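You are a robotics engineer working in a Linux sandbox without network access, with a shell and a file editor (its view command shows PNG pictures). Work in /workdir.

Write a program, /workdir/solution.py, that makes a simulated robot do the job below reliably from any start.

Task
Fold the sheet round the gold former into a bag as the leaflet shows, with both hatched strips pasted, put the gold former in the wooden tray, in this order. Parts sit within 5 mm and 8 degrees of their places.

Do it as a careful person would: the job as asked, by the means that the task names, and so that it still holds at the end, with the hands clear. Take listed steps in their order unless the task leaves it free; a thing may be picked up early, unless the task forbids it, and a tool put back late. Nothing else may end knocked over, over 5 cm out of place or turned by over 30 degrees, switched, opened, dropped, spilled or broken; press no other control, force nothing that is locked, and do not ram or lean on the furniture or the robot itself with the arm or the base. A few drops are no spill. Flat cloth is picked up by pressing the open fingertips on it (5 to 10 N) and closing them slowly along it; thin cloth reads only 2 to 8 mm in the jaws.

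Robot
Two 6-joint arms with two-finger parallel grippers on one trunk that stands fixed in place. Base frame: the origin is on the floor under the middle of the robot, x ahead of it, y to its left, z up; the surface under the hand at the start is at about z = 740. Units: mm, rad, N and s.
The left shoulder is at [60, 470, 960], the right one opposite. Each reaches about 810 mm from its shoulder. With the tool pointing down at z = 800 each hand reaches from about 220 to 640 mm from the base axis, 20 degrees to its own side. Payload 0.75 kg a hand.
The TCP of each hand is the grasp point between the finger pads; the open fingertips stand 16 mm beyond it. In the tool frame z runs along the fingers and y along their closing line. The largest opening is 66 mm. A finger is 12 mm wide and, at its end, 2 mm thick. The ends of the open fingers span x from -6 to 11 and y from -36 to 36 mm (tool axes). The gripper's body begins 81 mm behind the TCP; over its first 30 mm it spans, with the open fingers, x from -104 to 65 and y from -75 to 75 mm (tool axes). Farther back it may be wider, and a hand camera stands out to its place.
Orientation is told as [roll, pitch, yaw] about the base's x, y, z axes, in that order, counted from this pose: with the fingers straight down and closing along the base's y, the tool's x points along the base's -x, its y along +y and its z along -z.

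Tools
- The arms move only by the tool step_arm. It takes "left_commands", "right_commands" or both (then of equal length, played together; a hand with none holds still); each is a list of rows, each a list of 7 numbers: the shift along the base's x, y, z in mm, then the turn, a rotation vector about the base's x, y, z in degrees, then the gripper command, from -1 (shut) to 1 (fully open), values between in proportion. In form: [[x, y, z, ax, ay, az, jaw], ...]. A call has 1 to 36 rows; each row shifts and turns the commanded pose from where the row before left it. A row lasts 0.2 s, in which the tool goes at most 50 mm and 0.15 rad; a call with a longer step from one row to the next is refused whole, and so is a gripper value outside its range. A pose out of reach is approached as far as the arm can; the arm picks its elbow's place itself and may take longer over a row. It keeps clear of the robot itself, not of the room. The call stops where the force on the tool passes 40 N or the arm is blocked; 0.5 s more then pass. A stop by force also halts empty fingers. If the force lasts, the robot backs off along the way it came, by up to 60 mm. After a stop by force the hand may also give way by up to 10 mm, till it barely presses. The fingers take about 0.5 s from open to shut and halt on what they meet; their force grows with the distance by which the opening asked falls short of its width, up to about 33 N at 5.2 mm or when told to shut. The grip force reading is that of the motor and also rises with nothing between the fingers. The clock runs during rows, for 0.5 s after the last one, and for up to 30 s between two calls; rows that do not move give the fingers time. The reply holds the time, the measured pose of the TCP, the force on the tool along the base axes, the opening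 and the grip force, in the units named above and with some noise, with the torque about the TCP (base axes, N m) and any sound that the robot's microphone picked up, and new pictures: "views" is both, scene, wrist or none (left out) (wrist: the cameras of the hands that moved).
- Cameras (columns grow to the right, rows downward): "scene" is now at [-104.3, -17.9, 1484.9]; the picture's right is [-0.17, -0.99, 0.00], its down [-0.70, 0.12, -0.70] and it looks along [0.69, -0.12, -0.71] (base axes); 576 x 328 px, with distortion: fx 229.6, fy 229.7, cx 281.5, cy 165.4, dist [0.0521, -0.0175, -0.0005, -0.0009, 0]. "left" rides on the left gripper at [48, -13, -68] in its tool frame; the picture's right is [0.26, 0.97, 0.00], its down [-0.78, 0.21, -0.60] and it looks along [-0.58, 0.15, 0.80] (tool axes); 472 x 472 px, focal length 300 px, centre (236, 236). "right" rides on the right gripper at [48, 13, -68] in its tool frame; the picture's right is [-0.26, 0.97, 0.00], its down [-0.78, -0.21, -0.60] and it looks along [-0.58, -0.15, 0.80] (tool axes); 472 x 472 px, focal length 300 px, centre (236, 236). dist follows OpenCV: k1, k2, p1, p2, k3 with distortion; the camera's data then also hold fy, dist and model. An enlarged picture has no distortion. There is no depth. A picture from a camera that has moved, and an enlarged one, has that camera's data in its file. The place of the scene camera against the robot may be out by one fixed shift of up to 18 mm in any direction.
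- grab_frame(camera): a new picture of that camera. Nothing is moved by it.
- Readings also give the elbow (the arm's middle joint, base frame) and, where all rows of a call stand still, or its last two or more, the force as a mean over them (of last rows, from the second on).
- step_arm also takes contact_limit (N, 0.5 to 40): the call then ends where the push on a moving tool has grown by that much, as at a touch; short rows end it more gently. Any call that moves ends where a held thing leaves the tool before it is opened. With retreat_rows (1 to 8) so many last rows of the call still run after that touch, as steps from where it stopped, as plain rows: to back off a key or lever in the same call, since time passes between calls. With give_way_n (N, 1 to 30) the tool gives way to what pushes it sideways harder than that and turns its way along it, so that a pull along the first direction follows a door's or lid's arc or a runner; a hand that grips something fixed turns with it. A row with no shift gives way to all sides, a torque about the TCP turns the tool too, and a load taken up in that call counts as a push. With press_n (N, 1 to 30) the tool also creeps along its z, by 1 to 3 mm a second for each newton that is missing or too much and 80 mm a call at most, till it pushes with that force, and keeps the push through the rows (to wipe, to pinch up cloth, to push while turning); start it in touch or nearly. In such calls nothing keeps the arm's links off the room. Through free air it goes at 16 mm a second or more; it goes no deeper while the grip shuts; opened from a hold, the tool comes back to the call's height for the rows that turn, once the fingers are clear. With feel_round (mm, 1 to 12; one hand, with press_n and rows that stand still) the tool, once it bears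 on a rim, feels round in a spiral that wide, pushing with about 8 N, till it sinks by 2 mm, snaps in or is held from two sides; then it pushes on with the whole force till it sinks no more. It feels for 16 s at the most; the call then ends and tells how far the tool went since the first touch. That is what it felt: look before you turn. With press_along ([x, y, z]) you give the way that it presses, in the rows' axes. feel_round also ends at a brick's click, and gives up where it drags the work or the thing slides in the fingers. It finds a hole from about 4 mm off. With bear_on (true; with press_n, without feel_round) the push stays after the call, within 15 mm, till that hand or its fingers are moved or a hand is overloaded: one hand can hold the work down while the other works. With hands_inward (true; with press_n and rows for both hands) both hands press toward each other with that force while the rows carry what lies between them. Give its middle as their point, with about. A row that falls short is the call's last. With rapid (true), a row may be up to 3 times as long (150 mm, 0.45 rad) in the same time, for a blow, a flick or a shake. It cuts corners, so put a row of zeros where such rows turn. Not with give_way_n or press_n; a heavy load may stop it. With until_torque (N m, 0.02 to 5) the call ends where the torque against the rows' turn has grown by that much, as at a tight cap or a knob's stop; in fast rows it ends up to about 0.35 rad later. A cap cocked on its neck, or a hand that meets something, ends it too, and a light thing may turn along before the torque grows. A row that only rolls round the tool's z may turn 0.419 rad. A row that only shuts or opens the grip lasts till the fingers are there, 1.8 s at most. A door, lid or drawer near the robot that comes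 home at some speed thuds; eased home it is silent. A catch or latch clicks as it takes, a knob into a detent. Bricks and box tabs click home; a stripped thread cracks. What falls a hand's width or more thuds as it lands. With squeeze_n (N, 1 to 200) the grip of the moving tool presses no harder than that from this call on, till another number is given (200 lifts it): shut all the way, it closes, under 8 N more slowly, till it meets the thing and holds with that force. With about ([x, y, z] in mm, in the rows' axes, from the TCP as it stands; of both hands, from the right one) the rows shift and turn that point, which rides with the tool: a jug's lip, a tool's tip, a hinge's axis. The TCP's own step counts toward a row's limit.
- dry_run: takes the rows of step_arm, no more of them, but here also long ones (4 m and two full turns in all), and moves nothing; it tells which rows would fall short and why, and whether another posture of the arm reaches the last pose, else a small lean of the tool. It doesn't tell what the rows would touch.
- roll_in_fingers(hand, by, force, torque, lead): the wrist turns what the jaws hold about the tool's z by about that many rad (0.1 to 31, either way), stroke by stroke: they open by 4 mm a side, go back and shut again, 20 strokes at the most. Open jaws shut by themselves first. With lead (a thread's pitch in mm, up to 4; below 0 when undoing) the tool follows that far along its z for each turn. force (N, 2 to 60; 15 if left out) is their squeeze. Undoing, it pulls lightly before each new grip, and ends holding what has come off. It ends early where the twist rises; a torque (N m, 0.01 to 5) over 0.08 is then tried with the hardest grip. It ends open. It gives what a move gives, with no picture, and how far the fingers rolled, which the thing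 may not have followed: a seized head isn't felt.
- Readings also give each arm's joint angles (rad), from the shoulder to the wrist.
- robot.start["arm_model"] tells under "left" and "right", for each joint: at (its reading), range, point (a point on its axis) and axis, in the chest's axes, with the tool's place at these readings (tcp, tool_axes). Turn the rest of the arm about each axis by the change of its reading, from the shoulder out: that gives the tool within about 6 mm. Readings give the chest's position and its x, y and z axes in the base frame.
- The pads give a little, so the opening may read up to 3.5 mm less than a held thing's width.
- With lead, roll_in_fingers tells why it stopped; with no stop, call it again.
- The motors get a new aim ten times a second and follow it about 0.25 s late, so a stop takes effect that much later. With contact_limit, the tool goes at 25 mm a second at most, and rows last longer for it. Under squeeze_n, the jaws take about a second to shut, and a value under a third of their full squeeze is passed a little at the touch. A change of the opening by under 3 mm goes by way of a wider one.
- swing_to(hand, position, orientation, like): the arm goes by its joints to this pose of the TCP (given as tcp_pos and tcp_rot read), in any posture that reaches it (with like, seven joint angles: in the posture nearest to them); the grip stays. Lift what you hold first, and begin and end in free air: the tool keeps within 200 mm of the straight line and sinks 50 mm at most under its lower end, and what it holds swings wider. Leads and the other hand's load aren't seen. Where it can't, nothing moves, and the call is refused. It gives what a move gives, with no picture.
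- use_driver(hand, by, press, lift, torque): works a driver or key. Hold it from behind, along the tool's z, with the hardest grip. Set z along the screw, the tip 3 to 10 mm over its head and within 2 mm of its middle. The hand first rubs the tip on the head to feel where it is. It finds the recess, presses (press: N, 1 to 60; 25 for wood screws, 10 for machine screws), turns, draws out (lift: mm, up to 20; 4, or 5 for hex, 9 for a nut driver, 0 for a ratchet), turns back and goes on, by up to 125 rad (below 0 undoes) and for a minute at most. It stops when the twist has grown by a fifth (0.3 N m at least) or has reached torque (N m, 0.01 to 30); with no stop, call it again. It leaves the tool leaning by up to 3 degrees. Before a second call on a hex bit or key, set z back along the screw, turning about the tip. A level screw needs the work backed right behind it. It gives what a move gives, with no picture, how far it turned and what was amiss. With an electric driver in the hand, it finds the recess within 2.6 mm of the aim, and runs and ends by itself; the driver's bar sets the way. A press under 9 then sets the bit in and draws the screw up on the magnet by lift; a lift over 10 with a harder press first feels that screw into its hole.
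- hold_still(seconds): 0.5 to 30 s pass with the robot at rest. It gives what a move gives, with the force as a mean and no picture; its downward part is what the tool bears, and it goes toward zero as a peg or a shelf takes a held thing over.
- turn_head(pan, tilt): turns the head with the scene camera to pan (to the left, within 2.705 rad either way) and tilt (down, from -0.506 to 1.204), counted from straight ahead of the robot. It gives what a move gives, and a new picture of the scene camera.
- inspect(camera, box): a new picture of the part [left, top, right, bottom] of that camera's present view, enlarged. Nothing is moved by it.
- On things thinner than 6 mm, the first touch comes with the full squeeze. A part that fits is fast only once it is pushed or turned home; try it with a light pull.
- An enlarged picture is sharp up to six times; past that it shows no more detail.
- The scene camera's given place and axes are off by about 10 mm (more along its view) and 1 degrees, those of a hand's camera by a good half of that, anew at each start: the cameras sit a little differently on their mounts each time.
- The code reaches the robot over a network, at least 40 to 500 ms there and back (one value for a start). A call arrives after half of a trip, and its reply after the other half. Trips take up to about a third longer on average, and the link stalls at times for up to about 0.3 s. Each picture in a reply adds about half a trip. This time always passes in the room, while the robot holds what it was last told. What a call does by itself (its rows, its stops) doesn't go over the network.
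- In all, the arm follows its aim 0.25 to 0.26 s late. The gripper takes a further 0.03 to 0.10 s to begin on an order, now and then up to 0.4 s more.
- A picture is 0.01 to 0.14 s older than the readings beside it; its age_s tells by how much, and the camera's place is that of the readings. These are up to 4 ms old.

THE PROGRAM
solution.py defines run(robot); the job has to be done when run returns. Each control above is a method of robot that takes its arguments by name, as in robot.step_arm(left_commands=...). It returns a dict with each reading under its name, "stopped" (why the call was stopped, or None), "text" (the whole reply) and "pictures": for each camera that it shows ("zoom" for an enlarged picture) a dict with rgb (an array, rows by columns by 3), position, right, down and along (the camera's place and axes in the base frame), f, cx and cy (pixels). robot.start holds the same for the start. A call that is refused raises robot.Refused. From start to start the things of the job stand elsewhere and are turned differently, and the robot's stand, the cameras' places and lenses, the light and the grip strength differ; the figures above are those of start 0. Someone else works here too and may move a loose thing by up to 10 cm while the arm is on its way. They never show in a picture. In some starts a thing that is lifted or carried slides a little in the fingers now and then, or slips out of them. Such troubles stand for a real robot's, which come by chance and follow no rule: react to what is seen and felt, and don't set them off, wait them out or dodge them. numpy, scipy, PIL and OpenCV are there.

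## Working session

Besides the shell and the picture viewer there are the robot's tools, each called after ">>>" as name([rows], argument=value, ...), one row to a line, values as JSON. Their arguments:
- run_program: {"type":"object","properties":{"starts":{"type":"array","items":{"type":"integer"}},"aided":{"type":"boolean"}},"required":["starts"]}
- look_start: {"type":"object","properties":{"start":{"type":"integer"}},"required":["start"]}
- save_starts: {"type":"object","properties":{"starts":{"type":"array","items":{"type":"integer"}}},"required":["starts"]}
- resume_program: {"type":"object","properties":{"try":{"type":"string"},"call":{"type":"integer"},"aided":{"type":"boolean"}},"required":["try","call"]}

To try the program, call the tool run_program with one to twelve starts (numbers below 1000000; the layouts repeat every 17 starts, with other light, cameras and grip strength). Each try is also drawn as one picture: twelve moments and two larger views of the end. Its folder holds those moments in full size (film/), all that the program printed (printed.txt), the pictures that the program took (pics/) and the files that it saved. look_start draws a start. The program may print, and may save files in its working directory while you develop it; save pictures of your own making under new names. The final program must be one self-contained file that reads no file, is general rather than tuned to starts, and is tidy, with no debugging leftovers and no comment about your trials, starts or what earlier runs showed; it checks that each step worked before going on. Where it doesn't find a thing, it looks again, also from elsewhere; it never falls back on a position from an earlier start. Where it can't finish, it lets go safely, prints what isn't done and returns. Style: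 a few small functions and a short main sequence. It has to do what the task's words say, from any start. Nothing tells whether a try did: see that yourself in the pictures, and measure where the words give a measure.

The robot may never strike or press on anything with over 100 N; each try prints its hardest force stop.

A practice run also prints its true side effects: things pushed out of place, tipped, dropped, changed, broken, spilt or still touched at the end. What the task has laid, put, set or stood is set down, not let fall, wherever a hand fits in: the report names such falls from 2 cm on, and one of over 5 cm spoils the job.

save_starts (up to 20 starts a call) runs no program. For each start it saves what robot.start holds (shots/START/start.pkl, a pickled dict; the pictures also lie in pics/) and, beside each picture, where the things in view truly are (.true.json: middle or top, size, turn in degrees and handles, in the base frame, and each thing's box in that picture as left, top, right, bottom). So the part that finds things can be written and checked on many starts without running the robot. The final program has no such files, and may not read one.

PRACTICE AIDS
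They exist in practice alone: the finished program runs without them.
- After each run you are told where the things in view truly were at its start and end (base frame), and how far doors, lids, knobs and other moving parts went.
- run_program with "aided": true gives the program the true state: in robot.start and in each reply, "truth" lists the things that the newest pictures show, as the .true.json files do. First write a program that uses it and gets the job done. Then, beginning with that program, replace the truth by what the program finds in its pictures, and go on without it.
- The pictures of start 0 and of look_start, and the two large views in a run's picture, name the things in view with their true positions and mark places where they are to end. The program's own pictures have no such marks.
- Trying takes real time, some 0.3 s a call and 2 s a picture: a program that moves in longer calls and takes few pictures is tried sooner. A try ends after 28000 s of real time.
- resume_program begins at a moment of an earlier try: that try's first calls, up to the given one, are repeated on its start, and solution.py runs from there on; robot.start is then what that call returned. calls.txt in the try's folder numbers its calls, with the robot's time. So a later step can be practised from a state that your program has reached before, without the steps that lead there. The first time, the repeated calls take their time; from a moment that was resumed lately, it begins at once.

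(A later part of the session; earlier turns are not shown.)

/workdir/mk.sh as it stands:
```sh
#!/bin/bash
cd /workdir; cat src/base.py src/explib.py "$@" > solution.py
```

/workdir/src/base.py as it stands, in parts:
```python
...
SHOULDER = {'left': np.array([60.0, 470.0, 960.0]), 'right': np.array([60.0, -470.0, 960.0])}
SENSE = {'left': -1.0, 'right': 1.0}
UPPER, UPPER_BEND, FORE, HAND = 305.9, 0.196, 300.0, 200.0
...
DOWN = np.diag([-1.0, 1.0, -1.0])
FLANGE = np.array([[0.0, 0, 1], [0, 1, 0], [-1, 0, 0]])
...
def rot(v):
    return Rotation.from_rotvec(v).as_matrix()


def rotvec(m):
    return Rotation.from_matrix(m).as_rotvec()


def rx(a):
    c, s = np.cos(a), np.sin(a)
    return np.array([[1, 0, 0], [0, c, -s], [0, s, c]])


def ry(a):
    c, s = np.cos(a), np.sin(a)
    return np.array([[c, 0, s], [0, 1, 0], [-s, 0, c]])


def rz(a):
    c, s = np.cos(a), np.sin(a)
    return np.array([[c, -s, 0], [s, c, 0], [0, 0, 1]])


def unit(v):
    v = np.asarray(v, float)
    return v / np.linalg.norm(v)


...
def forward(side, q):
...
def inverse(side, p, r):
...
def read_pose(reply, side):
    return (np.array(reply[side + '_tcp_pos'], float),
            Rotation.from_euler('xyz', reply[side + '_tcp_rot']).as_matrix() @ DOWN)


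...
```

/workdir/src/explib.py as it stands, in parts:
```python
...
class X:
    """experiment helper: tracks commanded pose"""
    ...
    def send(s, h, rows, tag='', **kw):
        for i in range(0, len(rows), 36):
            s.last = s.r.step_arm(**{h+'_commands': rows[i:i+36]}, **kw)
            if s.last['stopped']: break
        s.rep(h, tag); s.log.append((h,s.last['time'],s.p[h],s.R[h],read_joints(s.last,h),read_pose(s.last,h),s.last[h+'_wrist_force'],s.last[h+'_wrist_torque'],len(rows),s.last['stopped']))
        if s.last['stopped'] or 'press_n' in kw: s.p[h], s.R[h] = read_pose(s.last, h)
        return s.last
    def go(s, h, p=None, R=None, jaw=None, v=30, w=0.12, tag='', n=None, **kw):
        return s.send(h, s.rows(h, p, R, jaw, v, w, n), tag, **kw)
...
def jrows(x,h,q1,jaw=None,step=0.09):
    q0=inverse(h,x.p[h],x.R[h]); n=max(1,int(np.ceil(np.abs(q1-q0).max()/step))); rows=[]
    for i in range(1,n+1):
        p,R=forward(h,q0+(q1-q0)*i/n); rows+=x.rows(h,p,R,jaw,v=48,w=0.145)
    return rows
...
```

View /workdir/pics/m1.png

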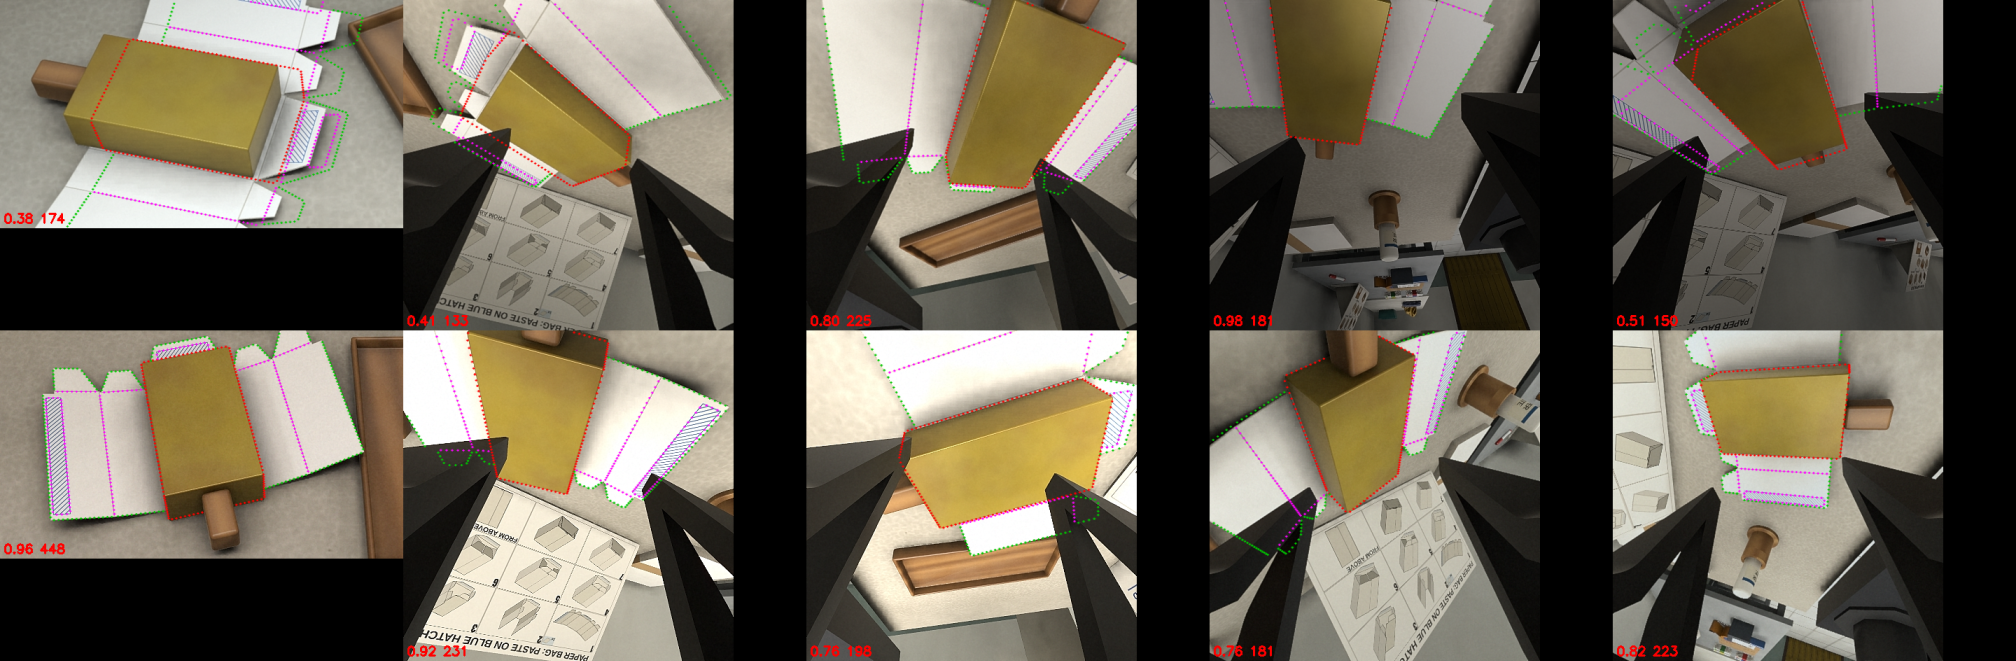

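```bash
cd /workdir; cat > cal2.py <<'E'
import pickle,sys,time
for f in ('base','vision','dbg'): exec(open(f'src/{f}.py').read())
np.set_printoptions(precision=1,suppress=True,linewidth=220)
out=pickle.load(open('calfit.pkl','rb'))
def chain(side,q):
    s=SENSE[side]; r=rz(s*q[0]); S=SHOULDER[side]; y=r[:,1]
    e=S+r@ry(q[1]+UPPER_BEND)@[0,0,UPPER]; r=r@ry(q[1]+q[2]-np.pi/2); w=e+r[:,0]*FORE; a4=s*r[:,0]
    r=r@rx(s*q[3]); a5=r[:,1]; r=r@ry(q[4])@rx(s*q[5])@FLANGE
    return np.array([S,S,e,w,w,w]),np.array([s*Z,y,y,a4,a5,s*r[:,2]]),w+HAND*r[:,2],r
def grav(side,q):
    P,Ax,p,R=chain(side,q)
    ms=[(1,0.79,P[1]+0.7*(P[2]-P[1])),(2,0.32,P[2]+0.35*(P[3]-P[2])),(3,0.41,P[2]+0.84*(P[3]-P[2])),(4,0.115,P[3]+47*R[:,2]),(5,0.6,P[3]+105*R[:,2]-12*R[:,0])]
    return np.array([sum(m*9.81e-3*np.cross(c-P[j],-Z)@Ax[j] for k,m,c in ms if k>=j) for j in range(6)])
def skew(v): return np.cross(np.eye(3),v)
def feats(h,q,use):
    P,Ax,p,R=chain(h,q); J=np.vstack([Ax.T,np.cross(Ax,p-P).T]); g=grav(h,q); F=[]
    I=np.eye(3);O=np.zeros((3,3))
    d={'off':(J,0.03),'cam':(np.block([[R*0.012,O],[O,R*5]]),1),'base':(np.block([[I*0.01,O],[-skew(p-P[0])*0.01,I*5]]),1),'flex':(J*g,np.array([1,.01,.01,.05,.05,.1])),'lash':(J*np.tanh(g/0.03),0.02),'gain':(J*q,0.01),
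       'len':(np.vstack([O,np.array([unit(P[2]-P[1]),unit(P[3]-P[2]),R[:,2]]).T]),2),'sin':(np.hstack([J*np.sin(q),J*np.cos(q)]),0.01)}
    return np.hstack([d[k][0]*d[k][1] for k in use]),d
if __name__=='__main__':
  for s in out:
    for h in ('left','right'):
        D=[d for d in out[s] if d[0]==h and d[10]>0.7]
        if not D: continue
        print(s,h,len(D),'raw mean',np.degrees(np.mean([d[8][:3] for d in D],0)),np.mean([d[8][3:] for d in D],0),'sd',np.degrees(np.std([d[8][:3] for d in D],0)),np.std([d[8][3:] for d in D],0))
        for use in (('off','cam'),('off','cam','flex'),('off','cam','flex','lash'),('off','cam','flex','lash','base','gain','len')):
            Fs=[feats(h,d[1],use)[0] for d in D]; C=np.diag([.002**2]*3+[.3**2]*3)
            Ws=[np.linalg.inv(np.linalg.inv(d[9]+1e-6*np.eye(6))+C) for d in D]
            H=sum(F.T@W@F for F,W in zip(Fs,Ws))+np.eye(Fs[0].shape[1]); b=sum(F.T@W@d[8] for F,W,d in zip(Fs,Ws,D))
            x=np.linalg.solve(H,b)
            r=np.array([d[8]-F@np.linalg.solve(H-F.T@W@F,b-F.T@W@d[8]) for F,W,d in zip(Fs,Ws,D)])
            print('   ',len(use),'LOO',np.degrees(r[:,:3].std(0)),r[:,3:].std(0),end=' ')
            if len(use)==4: print('off',np.degrees(x[:6]*.03),'cam',np.degrees(x[6:9]*.012),x[9:12]*5,'flex',np.degrees(x[12:18]*[1,.01,.01,.05,.05,.1]),'lash',np.degrees(x[18:]*.02),end='')
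            print()
E
python3 cal2.py
```

```text
5 left 21 raw mean [-0.8 -1.3  0.2] [-9.5  1.2  6.6] sd [1.4 0.7 0.8] [10.1 10.   3.9]
    2 LOO [0.3 0.4 0.2] [1.9 1.8 1.7] 
    3 LOO [0.3 0.4 0.2] [1.9 1.7 1.5] 
    4 LOO [0.3 0.4 0.2] [1.9 1.8 1.5] off [ 0.8 -1.   0.4 -0.  -2.6  0.6] cam [ 0.1  0.5 -0.1] [13.  -6.3 -9.1] flex [ 0.   0.1  0.2  0.6  0.2 -0. ] lash [ 0.  -0.4  0.2  0.  -0.1  0.1]
    7 LOO [0.2 0.4 0.2] [1.6 1.  1.3] 
5 right 19 raw mean [ 1.2 -0.3 -3.6] [-5.2 13.7 -3.5] sd [3.4 2.1 2. ] [5.8 4.5 5.2]
    2 LOO [0.4 0.6 0.2] [1.4 1.9 1.2] 
    3 LOO [0.4 0.4 0.2] [1.1 2.  1.3] 
    4 LOO [0.4 0.4 0.2] [1.1 2.  1.3] off [ 1.9 -1.   0.7 -2.5 -3.3  6.2] cam [ 0.2 -0.4  1. ] [-6.2 -2.   6.3] flex [ 0.   0.1 -0.   1.1 -0.2  1. ] lash [ 0.  -0.4  0.3 -0.   0.1  0. ]
    7 LOO [0.3 0.2 0.2] [0.8 1.7 0.8] 
8 left 24 raw mean [0.2 1.1 3. ] [1.8 0.1 1.2] sd [0.7 0.9 0.5] [3.9 2.  1.5]
    2 LOO [0.3 0.4 0.2] [1.6 1.2 0.9] 
    3 LOO [0.3 0.4 0.2] [1.6 1.1 1. ] 
    4 LOO [0.3 0.4 0.2] [1.7 1.1 1. ] off [-0.2  0.2  0.  -0.3  1.1  2.7] cam [ 0.1  0.3 -0.4] [-1.1 -4.1 -0.3] flex [ 0.   0.  -0.2 -0.1  0.5  4.2] lash [ 0.   0.1  0.  -0.  -0.  -0. ]
    7 LOO [0.3 0.4 0.2] [1.8 1.  0.9] 
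8 right 25 raw mean [-0.1 -1.3  2.9] [-5.1 -6.5  4.6] sd [1.  1.1 0.7] [9.5 6.3 3.4]
    2 LOO [0.2 0.3 0.2] [1.4 0.6 0.8] 
    3 LOO [0.2 0.3 0.2] [1.4 0.6 0.8] 
    4 LOO [0.2 0.3 0.2] [1.4 0.7 0.8] off [-0.  -0.2  0.   0.8 -0.7 -3.5] cam [-0.   0.1 -0.6] [12.4  2.4 -8. ] flex [ 0.   0.   0.1  0.2 -0.  -0.9] lash [ 0.  -0.1  0.   0.   0.   0.1]
    7 LOO [0.2 0.3 0.2] [1.4 0.6 0.7] 
9 left 24 raw mean [ 0.4  0.8 -1.6] [3.9 5.4 4. ] sd [1.5 0.8 0.6] [2.  3.3 2.2]
    2 LOO [0.3 0.2 0.1] [0.9 1.3 1.1] 
    3 LOO [0.4 0.2 0.1] [0.9 1.2 1.1] 
    4 LOO [0.4 0.2 0.1] [0.9 1.2 1. ] off [-0.9  0.3  0.2  1.2  1.5 -2.7] cam [ 0.1 -0.3  0.4] [-1.7  3.7 -3.8] flex [ 0.  -0.  -0.2 -0.5  0.   0.7] lash [0.  0.1 0.1 0.1 0.  0. ]
    7 LOO [0.3 0.2 0.1] [0.9 1.1 1. ] 
```

```bash
cd /workdir; cat > cal3.py <<'E'
exec(open('cal2.py').read().split("if __name__")[0])
from scipy.optimize import least_squares
def pred(h,q,x,cp,cR,extra):
    p,R=forward(h,q+x[:6]+extra); return p+R@(cp+x[9:12]),R@rot(x[6:9])@cR
for s in out:
    for h in ('left','right'):
        D=[d for d in out[s] if d[0]==h and d[10]>0.7]
        if not D: continue
        C=np.diag([.001**2]*3+[.2**2]*3); Ws=[np.linalg.cholesky(np.linalg.inv(np.linalg.inv(d[9]+1e-6*np.eye(6))+C)).T for d in D]
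        cp=np.mean([d[3].T@(d[4]-d[2]) for d in D],0); cR=D[0][3].T@D[0][5]
        fk=np.array([forward(h,d[1])[0]-d[2] for d in D]); 
        Q=[inverse(h,d[2],d[3]) for d in D]
        G=[grav(h,q) for q in Q]; E=[q-inverse(h,d[11][2],d[11][3]) for q,d in zip(Q,D)]
        print(s,h,'fk-read',fk.std(0),'meas sd',np.median([np.sqrt(np.diag(np.linalg.inv(d[9]))) for d in D],0)*[57,57,57,1,1,1])
        for name,ex,sd in (('none',lambda i,y:0,1),('flex',lambda i,y:y*G[i],.03),('lash',lambda i,y:y*np.tanh(G[i]/.02),.02),('dir',lambda i,y:y*E[i],1),('gain',lambda i,y:y*Q[i],.03)):
            def raw(x):
                r=[]
                for i,d in enumerate(D):
                    pos,ax=pred(h,Q[i],x,cp,cR,ex(i,x[12:])); dR=d[7]@ax.T
                    r.append(np.r_[rotvec(dR),d[6]+dR@(d[2]-pos)-d[2]])
                return np.array(r)
            S=np.r_[[.04]*6,[.012]*3,[7]*3,[sd]*6]
            so=least_squares(lambda x:np.r_[np.concatenate([W@r for W,r in zip(Ws,raw(x*S))]),x],np.zeros(18),loss='soft_l1'); x=so.x*S; r=raw(x)
            print('   ',name,round(so.cost),np.degrees(r[:,:3].std(0)),r[:,3:].std(0),np.degrees(x[:9]),x[9:12],np.degrees(x[12:]))
E
python3 cal3.py
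cat > fr.py <<'E'
import pickle,sys,re
exec(open('cal2.py').read().split("if __name__")[0])
np.set_printoptions(formatter={'float':lambda v:'%5.1f'%v})
for s in (5,8,9):
    start,sc,data,log=pickle.load(open(f'runs/010_start{s}/cal.pkl','rb'))
    for h in ('left','right'):
        L=[l for l in log if l[0]==h]
        if s==9 and h=='right':
            for l in L[:26:3]: print(l[2],l[5][0]-l[2],l[4],inverse(h,l[2],l[3]))
            continue
        qc=np.array([inverse(h,l[2],l[3]) for l in L]); q=np.array([inverse(h,*l[5]) for l in L]); e=(q-qc)[1:]*1e3; d=np.diff(qc,axis=0); G=np.array([grav(h,a) for a in q])[1:]
        res=[]
        for j in range(6):
            m=np.abs(d[:,j])>0.08; F=np.column_stack([np.sign(d[m,j]),G[m,j],np.sign(d[m,j])*np.abs(G[m,j])]); c=np.linalg.lstsq(F,e[m,j],rcond=1e-3)[0]
            res.append(f'{c} {np.std(e[m,j]-F@c):.1f}')
        print(s,h,' '.join(res))
E
python3 fr.py
```

```text
5 left fk-read [0.3 0.3 0.3] meas sd [0.3 0.2 0.2 0.9 1.  0.7]
    none 139 [0.3 0.4 0.1] [1.9 1.7 1.5] [ 0.8 -0.4  0.8  0.  -2.5  0.7  0.2  0.4 -0. ] [ 13.3  -5.8 -10.5] [0. 0. 0. 0. 0. 0.]
    flex 92 [0.2 0.4 0.2] [1.8 1.6 1.3] [ 0.8 -1.4  0.7  0.  -2.7  0.7  0.1  0.6 -0. ] [ 12.6  -5.9 -10. ] [-0.   0.1  0.1  0.7 -0.2  0.4]
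    lash 130 [0.3 0.4 0.2] [1.8 1.6 1.4] [ 0.7 -0.3  0.7  0.1 -2.5  0.6  0.2  0.4 -0. ] [ 13.4  -5.9 -10.7] [ 0.  -0.1  0.2  0.  -0.2  0. ]
    dir 129 [0.3 0.4 0.2] [1.7 1.6 1.5] [ 0.8 -0.5  0.8 -0.  -2.6  0.8  0.1  0.6 -0. ] [ 13.2  -5.5 -10. ] [-5.3 -0.9 -5.4  3.1  0.5  2. ]
    gain 65 [0.3 0.4 0.2] [1.7 1.1 1.3] [-0.  -1.3  0.8 -0.1 -2.4  0.8  0.1  0.6 -0. ] [11.9 -5.8 -6.7] [ 1.1  0.8  0.2 -0.5  0.2  0.1]
5 right fk-read [0.3 0.2 0.3] meas sd [0.2 0.2 0.2 0.7 0.7 0.8]
    none 144 [0.4 0.5 0.2] [1.6 1.8 1. ] [ 1.8  0.2  0.1 -2.6 -2.9  7.   0.1 -0.3  0.2] [-6.5 -1.1  3. ] [0. 0. 0. 0. 0. 0.]
    flex 105 [0.4 0.3 0.2] [0.9 1.8 0.9] [ 1.8 -1.5  1.  -2.6 -3.2  7.1  0.1 -0.4  0.2] [-6.4 -1.2  6.2] [-0.   0.1 -0.   0.6  0.   0.4]
    lash 136 [0.4 0.4 0.2] [1.3 1.7 1. ] [ 1.8 -0.   0.3 -2.6 -2.9  7.   0.1 -0.4  0.2] [-6.4 -1.1  4.3] [ 0.  -0.   0.1  0.2  0.   0. ]
    dir 125 [0.4 0.4 0.3] [1.5 1.6 1.1] [ 1.8  0.2  0.2 -2.6 -2.9  7.   0.  -0.2  0.2] [-6.5 -1.5  3.3] [-12.   -2.4  -4.2  -1.8  -5.5  -4.1]
    gain 88 [0.3 0.3 0.2] [1.1 1.5 0.6] [ 1.4 -1.3  1.6 -2.6 -3.3  7.2  0.1 -0.4  0.2] [-6.5 -1.3  9.2] [ 0.5  0.4 -0.2 -0.4  0.1  0.1]
8 left fk-read [0.3 0.2 0.3] meas sd [0.3 0.3 0.2 1.1 0.8 0.7]
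    none 73 [0.3 0.4 0.2] [1.5 1.2 0.9] [-0.1  0.3 -0.5 -0.4  1.   3.1  0.1  0.3 -0.1] [-1.3 -4.1 -0.5] [0. 0. 0. 0. 0. 0.]
    flex 63 [0.3 0.4 0.2] [1.5 1.1 0.9] [-0.1  0.6  0.  -0.4  1.1  3.2  0.1  0.4 -0.1] [-1.3 -4.  -0.9] [ 0.  -0.  -0.2 -0.3  0.2  0.7]
    lash 69 [0.3 0.4 0.2] [1.5 1.2 0.9] [-0.1  0.2 -0.4 -0.4  1.   3.1  0.1  0.4 -0.1] [-1.4 -4.2 -0.9] [ 0.   0.1 -0.1 -0.1  0.   0.1]
    dir 72 [0.3 0.4 0.2] [1.5 1.2 0.9] [-0.1  0.3 -0.5 -0.4  1.1  3.1  0.1  0.3 -0.1] [-1.5 -4.3 -0.7] [ 1.5  0.3  1.1 -1.7 -1.8 -2.2]
    gain 57 [0.3 0.4 0.2] [1.5 1.  0.9] [ 0.2  0.6 -0.8 -0.5  0.9  3.2  0.1  0.3 -0.1] [-1.  -3.9 -2.3] [-0.4 -0.2  0.1  0.1  0.  -0. ]
8 right fk-read [0.3 0.3 0.5] meas sd [0.2 0.3 0.2 1.  0.6 0.9]
    none 53 [0.2 0.3 0.2] [1.3 0.5 0.7] [-0.1  0.  -0.   0.9 -0.6 -3.9 -0.   0.1 -0.2] [12.5  3.4 -8.7] [0. 0. 0. 0. 0. 0.]
    flex 47 [0.2 0.3 0.2] [1.3 0.5 0.7] [-0.1 -0.5  0.2  0.9 -0.7 -3.9  0.   0.1 -0.2] [12.3  3.5 -7.7] [ 0.   0.  -0.   0.2  0.   0.4]
    lash 51 [0.2 0.3 0.2] [1.3 0.5 0.7] [-0.1 -0.   0.   0.9 -0.6 -3.9 -0.   0.1 -0.2] [12.4  3.4 -8.4] [ 0. -0.  0.  0. -0.  0.]
    dir 52 [0.2 0.3 0.2] [1.3 0.5 0.7] [-0.1  0.  -0.   0.9 -0.6 -3.9 -0.   0.1 -0.2] [12.5  3.4 -8.7] [ 0.5 -0.3 -0.8 -0.6 -0.8 -1.2]
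    gain 44 [0.2 0.3 0.2] [1.3 0.5 0.7] [-0.4 -0.5  0.   0.9 -0.7 -3.9 -0.   0.1 -0.2] [12.2  3.4 -6.9] [ 0.3  0.3  0.2 -0.1  0.2  0. ]
9 left fk-read [0.3 0.2 0.3] meas sd [0.2 0.3 0.2 1.  0.6 0.7]
    none 75 [0.3 0.2 0.1] [0.9 1.3 0.9] [-0.9 -0.1  0.   1.1  1.3 -2.9  0.1 -0.3  0.1] [-1.   4.  -2.3] [0. 0. 0. 0. 0. 0.]
    flex 58 [0.3 0.2 0.1] [0.9 1.2 0.9] [-0.9  0.4  0.2  1.2  1.5 -3.   0.1 -0.3  0.1] [-1.3  4.  -3.5] [ 0.  -0.  -0.1 -0.4 -0.1  1. ]
    lash 73 [0.3 0.2 0.2] [0.9 1.3 0.9] [-0.9 -0.1 -0.   1.1  1.3 -2.9  0.1 -0.3  0.1] [-1.   4.  -2.5] [ 0.  -0.  -0.  -0.1 -0.   0. ]
    dir 74 [0.3 0.2 0.1] [0.9 1.3 0.9] [-0.9 -0.1  0.   1.1  1.3 -2.9  0.1 -0.4  0.1] [-1.1  3.9 -2.4] [-0.7  1.1  0.6 -1.9 -1.2 -1.6]
    gain 54 [0.3 0.2 0.1] [0.9 1.2 1. ] [-0.7  0.3 -0.8  1.2  1.3 -3.   0.1 -0.3  0.1] [-1.2  4.  -4.6] [-0.3  0.1  0.3  0.2  0.2  0. ]
5 left [ -0.6   0.0   0.0] 5.0 [-50.5   1.0   6.3] 13.1 [-24.4  -2.3   7.6] 27.0 [-12.9  19.7  18.3] 36.4 [ 14.3  11.1 -79.7] 23.9 [ -9.1 -367.9 391.7] 33.1
5 right [ -2.1   0.0   0.0] 4.6 [ -6.9   1.6  -1.8] 13.4 [-71.2   1.2  18.5] 27.6 [-24.1   9.8  32.5] 44.8 [ -1.6  48.8 -13.3] 25.1 [-12.9 -452.9 801.8] 37.0
8 left [ -1.5   0.0   0.0] 7.2 [ -5.3   0.9  -2.1] 7.4 [ -0.1  -0.4  -2.1] 11.6 [  4.4 -116.3 -123.4] 15.8 [  2.5 -18.0 -92.0] 16.8 [  5.8 660.2 -758.7] 14.0
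8 right [ -2.9   0.0   0.0] 5.2 [-11.6   1.6  -1.0] 12.2 [150.6  -1.8 -46.2] 22.6 [-25.1   9.3  72.1] 36.5 [ -0.2  84.3 -68.1] 25.8 [ 19.4 -234.4 -824.6] 31.9
9 left [  0.7   0.0   0.0] 5.3 [-50.2   1.0   5.2] 10.7 [  5.9  -1.8  -4.3] 22.9 [ -5.5   5.9  -5.5] 26.5 [ 11.9 -44.5 -121.1] 22.4 [ -1.2 -149.5 140.9] 24.5
[330.0 -470.0 1080.0] [  4.9   1.9   1.3] [ -0.0  -0.3   1.8   0.0   1.6  -0.0] [  0.0  -0.3   1.8   0.0   1.6   0.0]
[448.7 -119.5 886.2] [ -2.6   0.8   1.9] [  0.5   0.6   1.4   0.7   1.2  -2.4] [  0.5   0.6   1.4   0.7   1.2  -2.4]
[336.7 -11.5 931.2] [ -1.3   0.9   4.6] [  1.1   0.7   1.0  -0.1   1.4  -0.0] [  1.1   0.7   1.0  -0.1   1.4  -0.0]
[380.4 -84.8 885.0] [ -3.3  -1.2 -13.4] [  0.7   0.6   1.4   0.4   1.2  -1.6] [  0.7   0.6   1.4   0.4   1.2  -1.6]
[415.0 -89.8 936.9] [ -3.7  -1.0 -19.2] [  0.7   0.5   1.4   0.4   1.2  -1.6] [  0.7   0.5   1.4   0.4   1.1  -1.6]
[376.4 -145.0 864.0] [ -2.0  -0.6  -5.6] [  0.6   0.3   2.2   1.8   0.4   2.9] [  0.6   0.3   2.2   1.9   0.4   2.8]
[221.5 -34.5 895.6] [-16.4 -41.6 -40.7] [  1.1   0.3   2.0   0.3   0.7   2.0] [  1.4   0.3   1.8  -0.7   0.9   1.4]
[347.5 -71.5 951.7] [-16.2 -44.2 -47.4] [  0.8   0.8   1.0   0.3   1.9   0.9] [  0.8   0.4   1.4   0.4   1.3  -0.6]
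[365.9 -79.7 975.2] [-17.3 -44.5 -63.8] [  0.7   0.8   1.0   0.4   1.9   0.9] [  0.8   0.4   1.4   0.4   1.3  -0.6]
```

```bash
cd /workdir; cat > fr.py <<'E'
import pickle,sys,re
exec(open('cal2.py').read().split("if __name__")[0])
np.set_printoptions(formatter={'float':lambda v:'%4.0f'%v})
start,sc,data,log=pickle.load(open(f'runs/010_start5/cal.pkl','rb'))
h='left';L=[l for l in log if l[0]==h]
qc=np.array([inverse(h,l[2],l[3]) for l in L]); q=np.array([inverse(h,*l[5]) for l in L])
for i in range(1,41): print('%2d %4.1f'%(L[i][8],L[i][1]-L[i-1][1]),np.clip((qc[i]-qc[i-1])*1e3,-999,999),(q[i]-qc[i])*1e3,L[i][5][0]-L[i][2],rotvec(L[i][5][1]@L[i][3].T)*1e3)
S=set()
for s in (5,8,9):
    start,sc,data,log=pickle.load(open(f'runs/010_start{s}/cal.pkl','rb'))
    for d in data: S|={re.sub(r'[-\d.]+','#',l) for l in d[2]['text'].split('\n') if not re.match('(left|right)_',l)}
print(S, data[0][2].keys())
E
python3 fr.py
```

```text
17  7.1 [ 999  594  -15 -443 -711  999] [   0  -20   20  -10    1    2] [  -1    5    3] [   3   -8   -3]
 1  0.9 [ -15   -3  -10   12    1   -6] [   8  -14   22  -15    1   10] [  -4    4    0] [  10   -8   -6]
 3  1.2 [  -1    0   -1    5    4  -11] [   7  -14   21  -12   -4    9] [  -3    4    1] [   4   -7   -6]
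 1  0.8 [   0    0    0    0    0    0] [   6  -14   20  -11   -3    8] [  -3    3    1] [   4   -7   -6]
28  6.3 [-274   22   -1  378 -140 -999] [  -5   -6   -6   25   40  -19] [  -4    3    2] [  11   31    1]
 1  0.8 [ -22   -8   41   13   13  -10] [  -7    2  -24   30   32  -30] [   0   -2    5] [  -5   21   -6]
 3  1.2 [   2    1  -12   -7   -1   -9] [  -9    2  -12   34   37  -28] [  -3    2    1] [   5   35    0]
 1  0.8 [   0    0    0    0    0    0] [  -9    2  -13   34   37  -28] [  -3    2    1] [   5   35    0]
22  5.1 [-591  168 -133  964  207 -999] [   5   -2  -14  -38   32   42] [  -5    0    2] [  19   28  -16]
 3  1.2 [  -0  -12   -3    1    3  -10] [   3   13  -17  -36   34   41] [  -5    1   -4] [  20   40  -15]
 1  0.8 [   1   -2    1    3   -7    1] [   2   15  -18  -35   34   38] [  -4    1   -5] [  20   40  -16]
 1  0.8 [   0    0    0    0    0    0] [   2   15  -17  -33   33   36] [  -4    1   -5] [  18   39  -16]
53 12.1 [ 999 -118  -55 -999  131  999] [   4   25   14  -10    2   -0] [  -2    5  -14] [  42    4   -7]
 3  1.2 [ -30   -2   -9   16    4  -33] [  11   23   18  -16    1   14] [  -4    5  -14] [  39   -1   -4]
 1  1.1 [  18   14  -13   -0    9    9] [   4    8   15  -12   -0    7] [  -1    4   -7] [  23   -4   -3]
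 1  0.8 [   0    0    0    0    0    0] [   5    8   12  -12    4    6] [  -1    4   -6] [  23   -4   -3]
33  7.2 [-439  229 -536  424  345 -999] [  -3   11  -20   17   35    1] [  -3    1    1] [   7   29    5]
 3  1.3 [   0   -6    1   -3    3   -1] [  -6   18  -27   20   41   -2] [  -2    1   -1] [   9   37    6]
 1  0.8 [   5    2   -4   -6    7   -0] [ -11   16  -24   24   34   -5] [  -1    2   -1] [   3   35    7]
 1  0.8 [   0    0    0    0    0    0] [ -10   17  -24   24   34   -5] [  -1    2   -1] [   3   35    7]
14  3.5 [-394 -332  999  999 -838 -174] [  -4   22   -8  -10   31    5] [  -4   -1   -6] [  -3   33  -18]
 1  0.8 [   2   -4    3    6   -6  -10] [  -9   23   -7   -8   25   12] [  -2    1   -7] [  -2   36   -4]
 3  1.2 [  51  -20  -25   12  -17  -10] [ -10   22   11   -0   28    2] [  -7    4  -11] [   2   48   -7]
 1  0.8 [   0    0    0    0    0    0] [ -10   21   10    2   28    0] [  -7    3  -10] [   1   46   -7]
46 10.5 [ 880  509 -999 -999  801  999] [   4    8   -2  -10   18   -6] [  -1    2   -2] [  25   -7    2]
 3  1.2 [ -19    0  -22  -22   29   -1] [   9    9   -8   -7   19   -5] [  -3    0   -1] [  20   -5   -1]
 1  0.8 [   5   -4   -2    4    3  -12] [   4   13   -5  -12   16   -3] [  -0    2   -3] [  25   -8    2]
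 1  0.9 [   0    0    0    0    0    0] [   4   13   -6  -12   17   -4] [  -0    2   -3] [  25   -8    2]
25  5.6 [-918 -490  999  999 -849  134] [   2   24  -27  -88   26   78] [  -4   -1   -7] [  23   41  -32]
 3  1.3 [  16  -12    2  -21   -0    9] [  -3   19  -25  -91   22   92] [  -2    1   -6] [  25   45  -15]
 1  0.8 [ -13    5   14   13   39    4] [   2   14  -25  -76   12   73] [  -1   -0   -4] [  23   28  -17]
 1  0.8 [   0    0    0    0    0    0] [   1   14  -25  -76   13   75] [  -1   -0   -4] [  23   30  -17]
59 13.1 [ 530   -8 -455 -999  164 -999] [ -10   12   13   29   -2  -22] [  -2    4  -11] [  10   32    2]
 1  0.8 [   8   -6  -12    6   13    5] [ -12   18   13   26   -2  -29] [  -2    5  -13] [  19   31   -5]
 1  0.8 [  -9   29    9  -11   -8    1] [  -5  -10    1   27    5  -27] [  -2    0    3] [  -9   13   -8]
 1  0.8 [   0    0    0    0    0    0] [  -6  -10    2   27    4  -29] [  -2    1    3] [  -9   13   -8]
 6  1.9 [ -86  311 -474  202  435  299] [   1  -17   23    9  -12  -14] [  -4    1    2] [  -9    3  -13]
 3  1.2 [  -6    4    1    2   -4    7] [   1  -15   18    7   -7   -7] [  -3    1    2] [  -6    3   -6]
 3  1.2 [ -11    4   -7   -0  -13   19] [   2  -14   19    5    0   -1] [  -5    2    2] [   0    7   -1]
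 1  0.8 [   0    0    0    0    0    0] [   2  -15   20    4   -2   -0] [  -4    2    2] [  -0    5   -1]
{'chest position: [#, #, #]', "right joints allow a turn about the tool's z of: [#, #]", 'head pan, tilt: [#, #]', "left joints allow a turn about the tool's z of: [#, #]", 'chest axes: [[#, #, #], [#, #, #], [#, #, #]]', 'time: #'} dict_keys(['stopped', 'text', 'time', 'left_tcp_pos', 'left_tcp_rot', 'left_wrist_force', 'left_mean force', 'left_wrist_torque', 'left_width', 'left_finger_force', 'left_joint angles', 'left_elbow', 'right_tcp_pos', 'right_tcp_rot', 'right_wrist_force', 'right_mean force', 'right_wrist_torque', 'right_width', 'right_finger_force', 'right_joint angles', 'right_elbow', "left joints allow a turn about the tool's z of", 'chest position', 'chest axes', 'head pan, tilt', 'truth', 'pictures'])
```

```bash
cd /workdir
cat > exp/e7.py <<'E'
def run(robot):
    np.set_printoptions(formatter={'float':lambda v:'%5.1f'%v})
    x = X(robot); h='right'
    park={h:inverse(h,np.array([330,s*470,1080.]),DOWN) for h,s in (('left',1),('right',-1))}
    x.send('left',jrows(x,'left',park['left']),tag=None)
    R=rz(1.1)@ry(-0.8)@DOWN
    def e(): 
        p,R=read_pose(x.last,h); return np.r_[rz(-1.1)@(p-x.p[h]),np.degrees(rz(-1.1)@rotvec(R@x.R[h].T))[1]]
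    x.send(h,jrows(x,h,inverse(h,np.array([370,130,900.]),R)),tag=None); print('arr',e())
    for dz in (50,-50):
        x.go(h,x.p[h]+[0,0,dz],v=10,tag=None); print('dz',dz,e())
        x.go(h,n=20,tag=None); print('still',e())
        x.send(h,[[0,0,.02,0,0,0,1],[0,0,-.02,0,0,0,1]]*10,tag=None); print('tiny',e())
        x.send(h,[[0,.3,0,0,0,0,1],[0,-.3,0,0,0,0,1]]*10,tag=None); print('small',e())
        x.last=robot.hold_still(seconds=4); print('hold',e())
    for ax in range(3):
        for step,n in ((3,3),(10,10)):
            E=[]
            for sg in (1,1,1,1,1,1,-1,-1,-1,-1,-1,-1):
                x.go(h,x.p[h]+rz(1.1)[:,ax]*sg*step*(-1 if ax==0 else 1),n=n,tag=None); E.append(e())
            print('ax',ax,step,np.array(E)[:,ax])
            if ax!=2: print('   z  ',np.array(E)[:,2])
    for dz in (36,-36,36,-36):
        x.go(h,x.p[h]+[0,0,dz],v=1,tag=None); print('slow dz',dz,e())
E
./mk.sh exp/e7.py
```

```text
(no output)
```

>>> run_program(starts=[5], aided=true)

```text
start 5: the program ran to its end; ended at 215 s after 88 calls; force stops 0; side effects: none; picture: runs/011_start5/film.png
truly, at the start (base frame, mm): white scored sheet middle [410.0, 79.0, 740.0], turned -20.0 degrees; gold former middle [422.0, 111.0, 765.0], turned -20.0 degrees; tray top [384.0, -198.0, 745.0], turned -72.0 degrees; white scored sheet left back flap middle [290.0, 124.0, 760.0], turned to 6.4 degrees (shut 90.0, open 0.0); white scored sheet bottom flap middle [375.0, -17.0, 748.0], turned to 19.9 degrees (shut 90.0, open 0.0); white scored sheet left side flap middle [341.0, 106.0, 745.0], turned to 11.4 degrees (shut 90.0, open 0.0); wooden tray middle [384.0, -198.0, 750.0], turned -72.0 degrees; white scored sheet left tuck flap middle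 [309.0, 18.0, 745.0], turned to -0.0 degrees (shut 90.0, open 0.0); white scored sheet left point flap middle [259.0, 32.0, 759.0], turned to -0.0 degrees (shut 90.0, open 0.0); white scored sheet right tuck flap middle [449.0, -33.0, 746.0], turned to -0.0 degrees (shut 90.0, open 0.0); white scored sheet right point flap middle [497.0, -55.0, 759.0], turned to -0.0 degrees (shut 90.0, open 0.0); white scored sheet right side flap middle [481.0, 55.0, 746.0], turned to 11.4 degrees (shut 90.0, open 0.0); white scored sheet right back flap middle [532.0, 36.0, 760.0], turned to 6.4 degrees (shut 90.0, open 0.0); paste bottle middle [380.0, 430.0, 821.0], turned -90.0 degrees
truly, at the end (base frame, mm): white scored sheet middle [410.0, 79.0, 740.0], turned -20.0 degrees; gold former middle [422.0, 111.0, 765.0], turned -20.0 degrees; tray top [384.0, -198.0, 745.0], turned -72.0 degrees; white scored sheet left back flap middle [290.0, 124.0, 760.0], turned to 6.4 degrees (shut 90.0, open 0.0); white scored sheet left side flap middle [341.0, 106.0, 745.0], turned to 11.4 degrees (shut 90.0, open 0.0); white scored sheet left point flap middle [259.0, 32.0, 759.0], turned to -0.0 degrees (shut 90.0, open 0.0); white scored sheet left tuck flap middle [309.0, 18.0, 745.0], turned to -0.0 degrees (shut 90.0, open 0.0); white scored sheet right side flap middle [481.0, 55.0, 746.0], turned to 11.4 degrees (shut 90.0, open 0.0); white scored sheet bottom flap middle [375.0, -17.0, 748.0], turned to 19.9 degrees (shut 90.0, open 0.0); paste bottle middle [380.0, 430.0, 821.0], turned -90.0 degrees; white scored sheet right back flap middle [532.0, 36.0, 760.0], turned to 6.4 degrees (shut 90.0, open 0.0); white scored sheet right tuck flap middle [449.0, -33.0, 746.0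], turned to -0.0 degrees (shut 90.0, open 0.0); white scored sheet right point flap middle [497.0, -55.0, 759.0], turned to -0.0 degrees (shut 90.0, open 0.0); wooden tray middle [384.0, -198.0, 750.0], turned -72.0 degrees; leaflet middle [733.0, 130.0, 873.0], turned -88.0 degrees
truly, parts that move: white scored sheet left back flap turns from 90 (shut) to 0 (open) degrees: 6.4 at the start, 6.4 to 6.4 on the way, 6.4 at the end; white scored sheet bottom flap turns from 90 (shut) to 0 (open) degrees: 19.9 at the start, 19.9 to 19.9 on the way, 19.9 at the end; white scored sheet left side flap turns from 90 (shut) to 0 (open) degrees: 11.4 at the start, 11.4 to 11.4 on the way, 11.4 at the end; white scored sheet left tuck flap turns from 90 (shut) to 0 (open) degrees: -0 at the start, -0 to -0 on the way, -0 at the end; white scored sheet left point flap turns from 90 (shut) to 0 (open) degrees: -0 at the start, -0 to -0 on the way, -0 at the end; white scored sheet right tuck flap turns from 90 (shut) to 0 (open) degrees: -0 at the start, -0 to -0 on the way, -0 at the end; white scored sheet right point flap turns from 90 (shut) to 0 (open) degrees: -0 at the start, -0 to -0 on the way, -0 at the end; white scored sheet right side flap turns from 90 (shut) to 0 (open) degrees: 11.4 at the start, 11.4 to 11.4 on the way, 11.4 at the end
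arr [ -5.2  -2.4  -2.2   1.0]
dz 50 [ -4.2  -1.5 -33.9   3.0]
still [ -3.3  -0.9 -29.9   2.6]
tiny [ -2.7  -0.4 -26.9   2.5]
small [ -2.2  -0.3 -24.6   2.2]
hold [ -1.6  -0.5 -22.1   2.1]
dz -50 [ -0.8  -0.6   4.9  -0.2]
still [ -1.3  -0.9   2.4  -0.1]
tiny [ -1.9  -0.7   0.8   0.1]
small [ -1.9  -0.4   0.0   0.2]
hold [ -2.3  -0.3  -1.2   0.3]
ax 0 3 [ -0.8  -2.1  -2.8  -3.9  -3.9  -3.6  -6.6  -5.9  -4.9  -3.9  -3.8  -3.7]
   z   [ -4.5 -13.2 -19.4 -25.4 -25.3 -25.3 -24.9 -18.0 -10.8  -3.3  -1.8  -1.2]
ax 0 10 [ -2.0  -3.8  -4.0  -4.3  -4.7  -4.6  -7.3  -5.7  -4.8  -4.4  -4.3  -3.9]
   z   [-17.4 -24.5 -23.9 -22.7 -21.8 -21.0  -9.2   0.2  -0.7  -0.4  -1.2  -1.1]
ax 1 3 [ -1.5  -1.6  -1.5  -1.5  -1.8  -1.7   1.8   2.1   2.7   2.9   1.9   2.0]
   z   [ -1.0  -0.8  -1.0  -1.4  -1.2  -0.9  -0.9  -0.9  -0.8  -1.3  -1.3  -1.6]
ax 1 10 [ -1.5  -1.5  -1.5  -0.8  -1.0  -0.4   3.6   3.4   3.1   2.6   2.2   1.5]
   z   [ -2.1  -2.3  -1.9  -1.3  -1.2  -2.0  -2.3  -2.9  -6.3  -7.8 -11.0 -12.6]
ax 2 3 [-15.7 -19.2 -23.3 -26.3 -28.5 -31.0 -27.1 -22.7 -18.3 -14.2 -10.7  -9.0]
ax 2 10 [-21.0 -27.9 -33.6 -32.9 -33.8 -32.2 -19.9 -13.7  -7.0  -0.6   4.7   5.3]
slow dz 36 [ -4.7   0.2 -28.5   2.6]
slow dz -36 [ -1.0  -0.4   3.5  -0.1]
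slow dz 36 [ -4.4   0.1 -29.2   2.6]
slow dz -36 [ -0.8  -0.5   4.6  -0.2]
```

```bash
cd /workdir; cat > fr.py <<'E'
import pickle,sys,re
from scipy.optimize import least_squares
exec(open('cal2.py').read().split("if __name__")[0])
np.set_printoptions(formatter={'float':lambda v:'%5.1f'%v})
for s,h in ((5,'left'),(5,'right'),(8,'left'),(8,'right'),(9,'left')):
    start,sc,data,log=pickle.load(open(f'runs/010_start{s}/cal.pkl','rb'))
    L=[l for l in log if l[0]==h]
    q=np.array([inverse(h,*l[5]) for l in L]); G=np.array([grav(h,a) for a in q])
    T=[]
    for l,a in zip(L,q):
        P,Ax,p,R=chain(h,a); T.append(Ax@np.array(l[7])+np.cross(Ax,p-P)@np.array(l[6])*1e-3)
    T=np.array(T)
    def QC(x): return np.array([inverse(h,l[2]+x[:3],l[3]@rot(x[3:6]*1e-3)) for l in L])
    def res(x): return ((q-QC(x))*1e3-G*x[6:12]-T*x[12:18])
    so=least_squares(lambda x:np.r_[res(x).ravel(),x*0.03],np.zeros(18),loss='soft_l1',f_scale=3);x=so.x
    p0,R0=read_pose(start,h)
    print(s,h,'off',x[:6],'toDOWN',rotvec(R0.T@DOWN)*1e3,'sag',x[6:12],'1/kp',x[12:],'rms',res(x).std(0))
    def play(x):
        qc=QC(x); lo=x[6:12]*G-(x[12:18]+x[18:24]*abs(G)); hi=x[6:12]*G+(x[12:18]+x[18:24]*abs(G))
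        return ((q-qc)*1e3)[1:]-np.clip((q[:-1]-qc[1:])*1e3,lo[1:],hi[1:])
    so=least_squares(lambda x:np.r_[play(x).ravel(),x*0.1],np.r_[x[:12],[3]*6,[1]*6],loss='soft_l1',f_scale=3);x=so.x
    print('    off',x[:6],'sag',x[6:12],'f0',x[12:18],'f1',x[18:],'rms',play(x).std(0))
print(G.min(0),G.max(0),abs(T).max(0))
E
python3 fr.py
```

```text
5 left off [  0.7  -1.1   6.9  15.0 -12.4  -2.1] toDOWN [  9.0  -7.0  -2.0] sag [  0.0   1.3   2.6  16.0   6.6  44.8] 1/kp [  1.0   3.4   2.7  -1.0  -1.2   2.4] rms [  2.8  15.6   4.0   4.4   5.1   5.0]
    off [ -0.1  -0.7   7.8  15.5 -12.9  -1.5] sag [ -0.0   3.7   1.8   9.8   2.8  25.2] f0 [  3.1  11.4  10.9   3.2   6.8   2.8] f1 [ -0.0   1.4  -0.6  -1.3  -9.9   0.4] rms [  1.3   2.1   3.4   3.3   3.3   4.2]
5 right off [ -0.0   0.1   8.3 -18.9 -13.1  -1.5] toDOWN [-11.0  -9.0   0.0] sag [  0.0   2.9   2.1  10.5   1.8  26.2] 1/kp [  0.9   6.7   2.0   2.8  -0.0  43.0] rms [  2.8  17.9   6.1   4.1   4.6   5.1]
    off [ -0.1   0.0   8.4 -18.8 -13.1  -1.4] sag [ -0.0   3.4   2.0   9.6   2.7  18.7] f0 [  2.8  10.1   4.5   2.8   1.8   5.0] f1 [  0.0   1.5   1.0  -0.4   8.8 -30.0] rms [  1.0   2.3   5.1   3.6   3.3   4.1]
8 left off [  1.8  -1.8   7.1  15.3 -17.1   0.9] toDOWN [  7.0  -9.0  -2.0] sag [ -0.0   1.1   3.3  15.5  23.3  67.6] 1/kp [  1.8   8.5   2.6   0.6  -0.4  15.9] rms [  2.8  13.8   3.3   4.5   4.8   5.6]
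    off [  1.2  -0.9   7.9  14.8 -17.2  -0.6] sag [  0.0   3.0   2.5  16.0  12.8  47.0] f0 [  3.1   9.4   8.3   4.6   5.7   5.4] f1 [  0.0   1.6  -0.3  -3.0  -6.3  -0.7] rms [  1.3   1.5   2.2   2.7   3.0   3.7]
8 right off [ -0.7  -0.8  11.3 -17.8 -14.4  -0.6] toDOWN [ -7.0  -7.0   2.0] sag [ -0.0   3.2   1.2  16.0   0.6 -41.8] 1/kp [  0.7   8.8   1.5   2.0   0.3  21.6] rms [  3.4  16.0   5.4   5.4   5.6   5.6]
    off [ -0.7  -1.0  11.3 -17.9 -13.7  -1.1] sag [  0.0   3.9   1.2  11.3   0.5 -35.2] f0 [  3.4  14.3  13.0   4.4   6.4   5.2] f1 [  0.0   1.0  -2.2  -2.6 -10.5 -72.4] rms [  1.3   2.1   4.4   4.4   4.3   4.7]
9 left off [  0.6  -0.1   7.4  19.0 -11.0   1.1] toDOWN [ 10.0  -7.0  -0.0] sag [ -0.0   1.4   3.0  15.4   6.6  -0.1] 1/kp [  0.8   4.5   2.4   0.5  -0.5  32.9] rms [  3.2  16.2   5.7   4.5   4.9   5.4]
    off [  0.2   0.3   7.8  19.2 -11.4   2.0] sag [  0.0   3.0   2.4  10.6   4.7  -5.4] f0 [  3.5  17.8  -8.6   3.7   2.8   5.2] f1 [ -0.0   0.4   5.6   4.0   4.6 -12.8] rms [  1.5   2.4   3.9   2.9   3.5   3.8]
[  0.0   3.0   2.3  -0.4  -0.3  -0.1] [  0.0   8.7   3.6   0.5   0.3   0.1] [  3.2   3.4   5.7   0.9   4.3   0.1]
```

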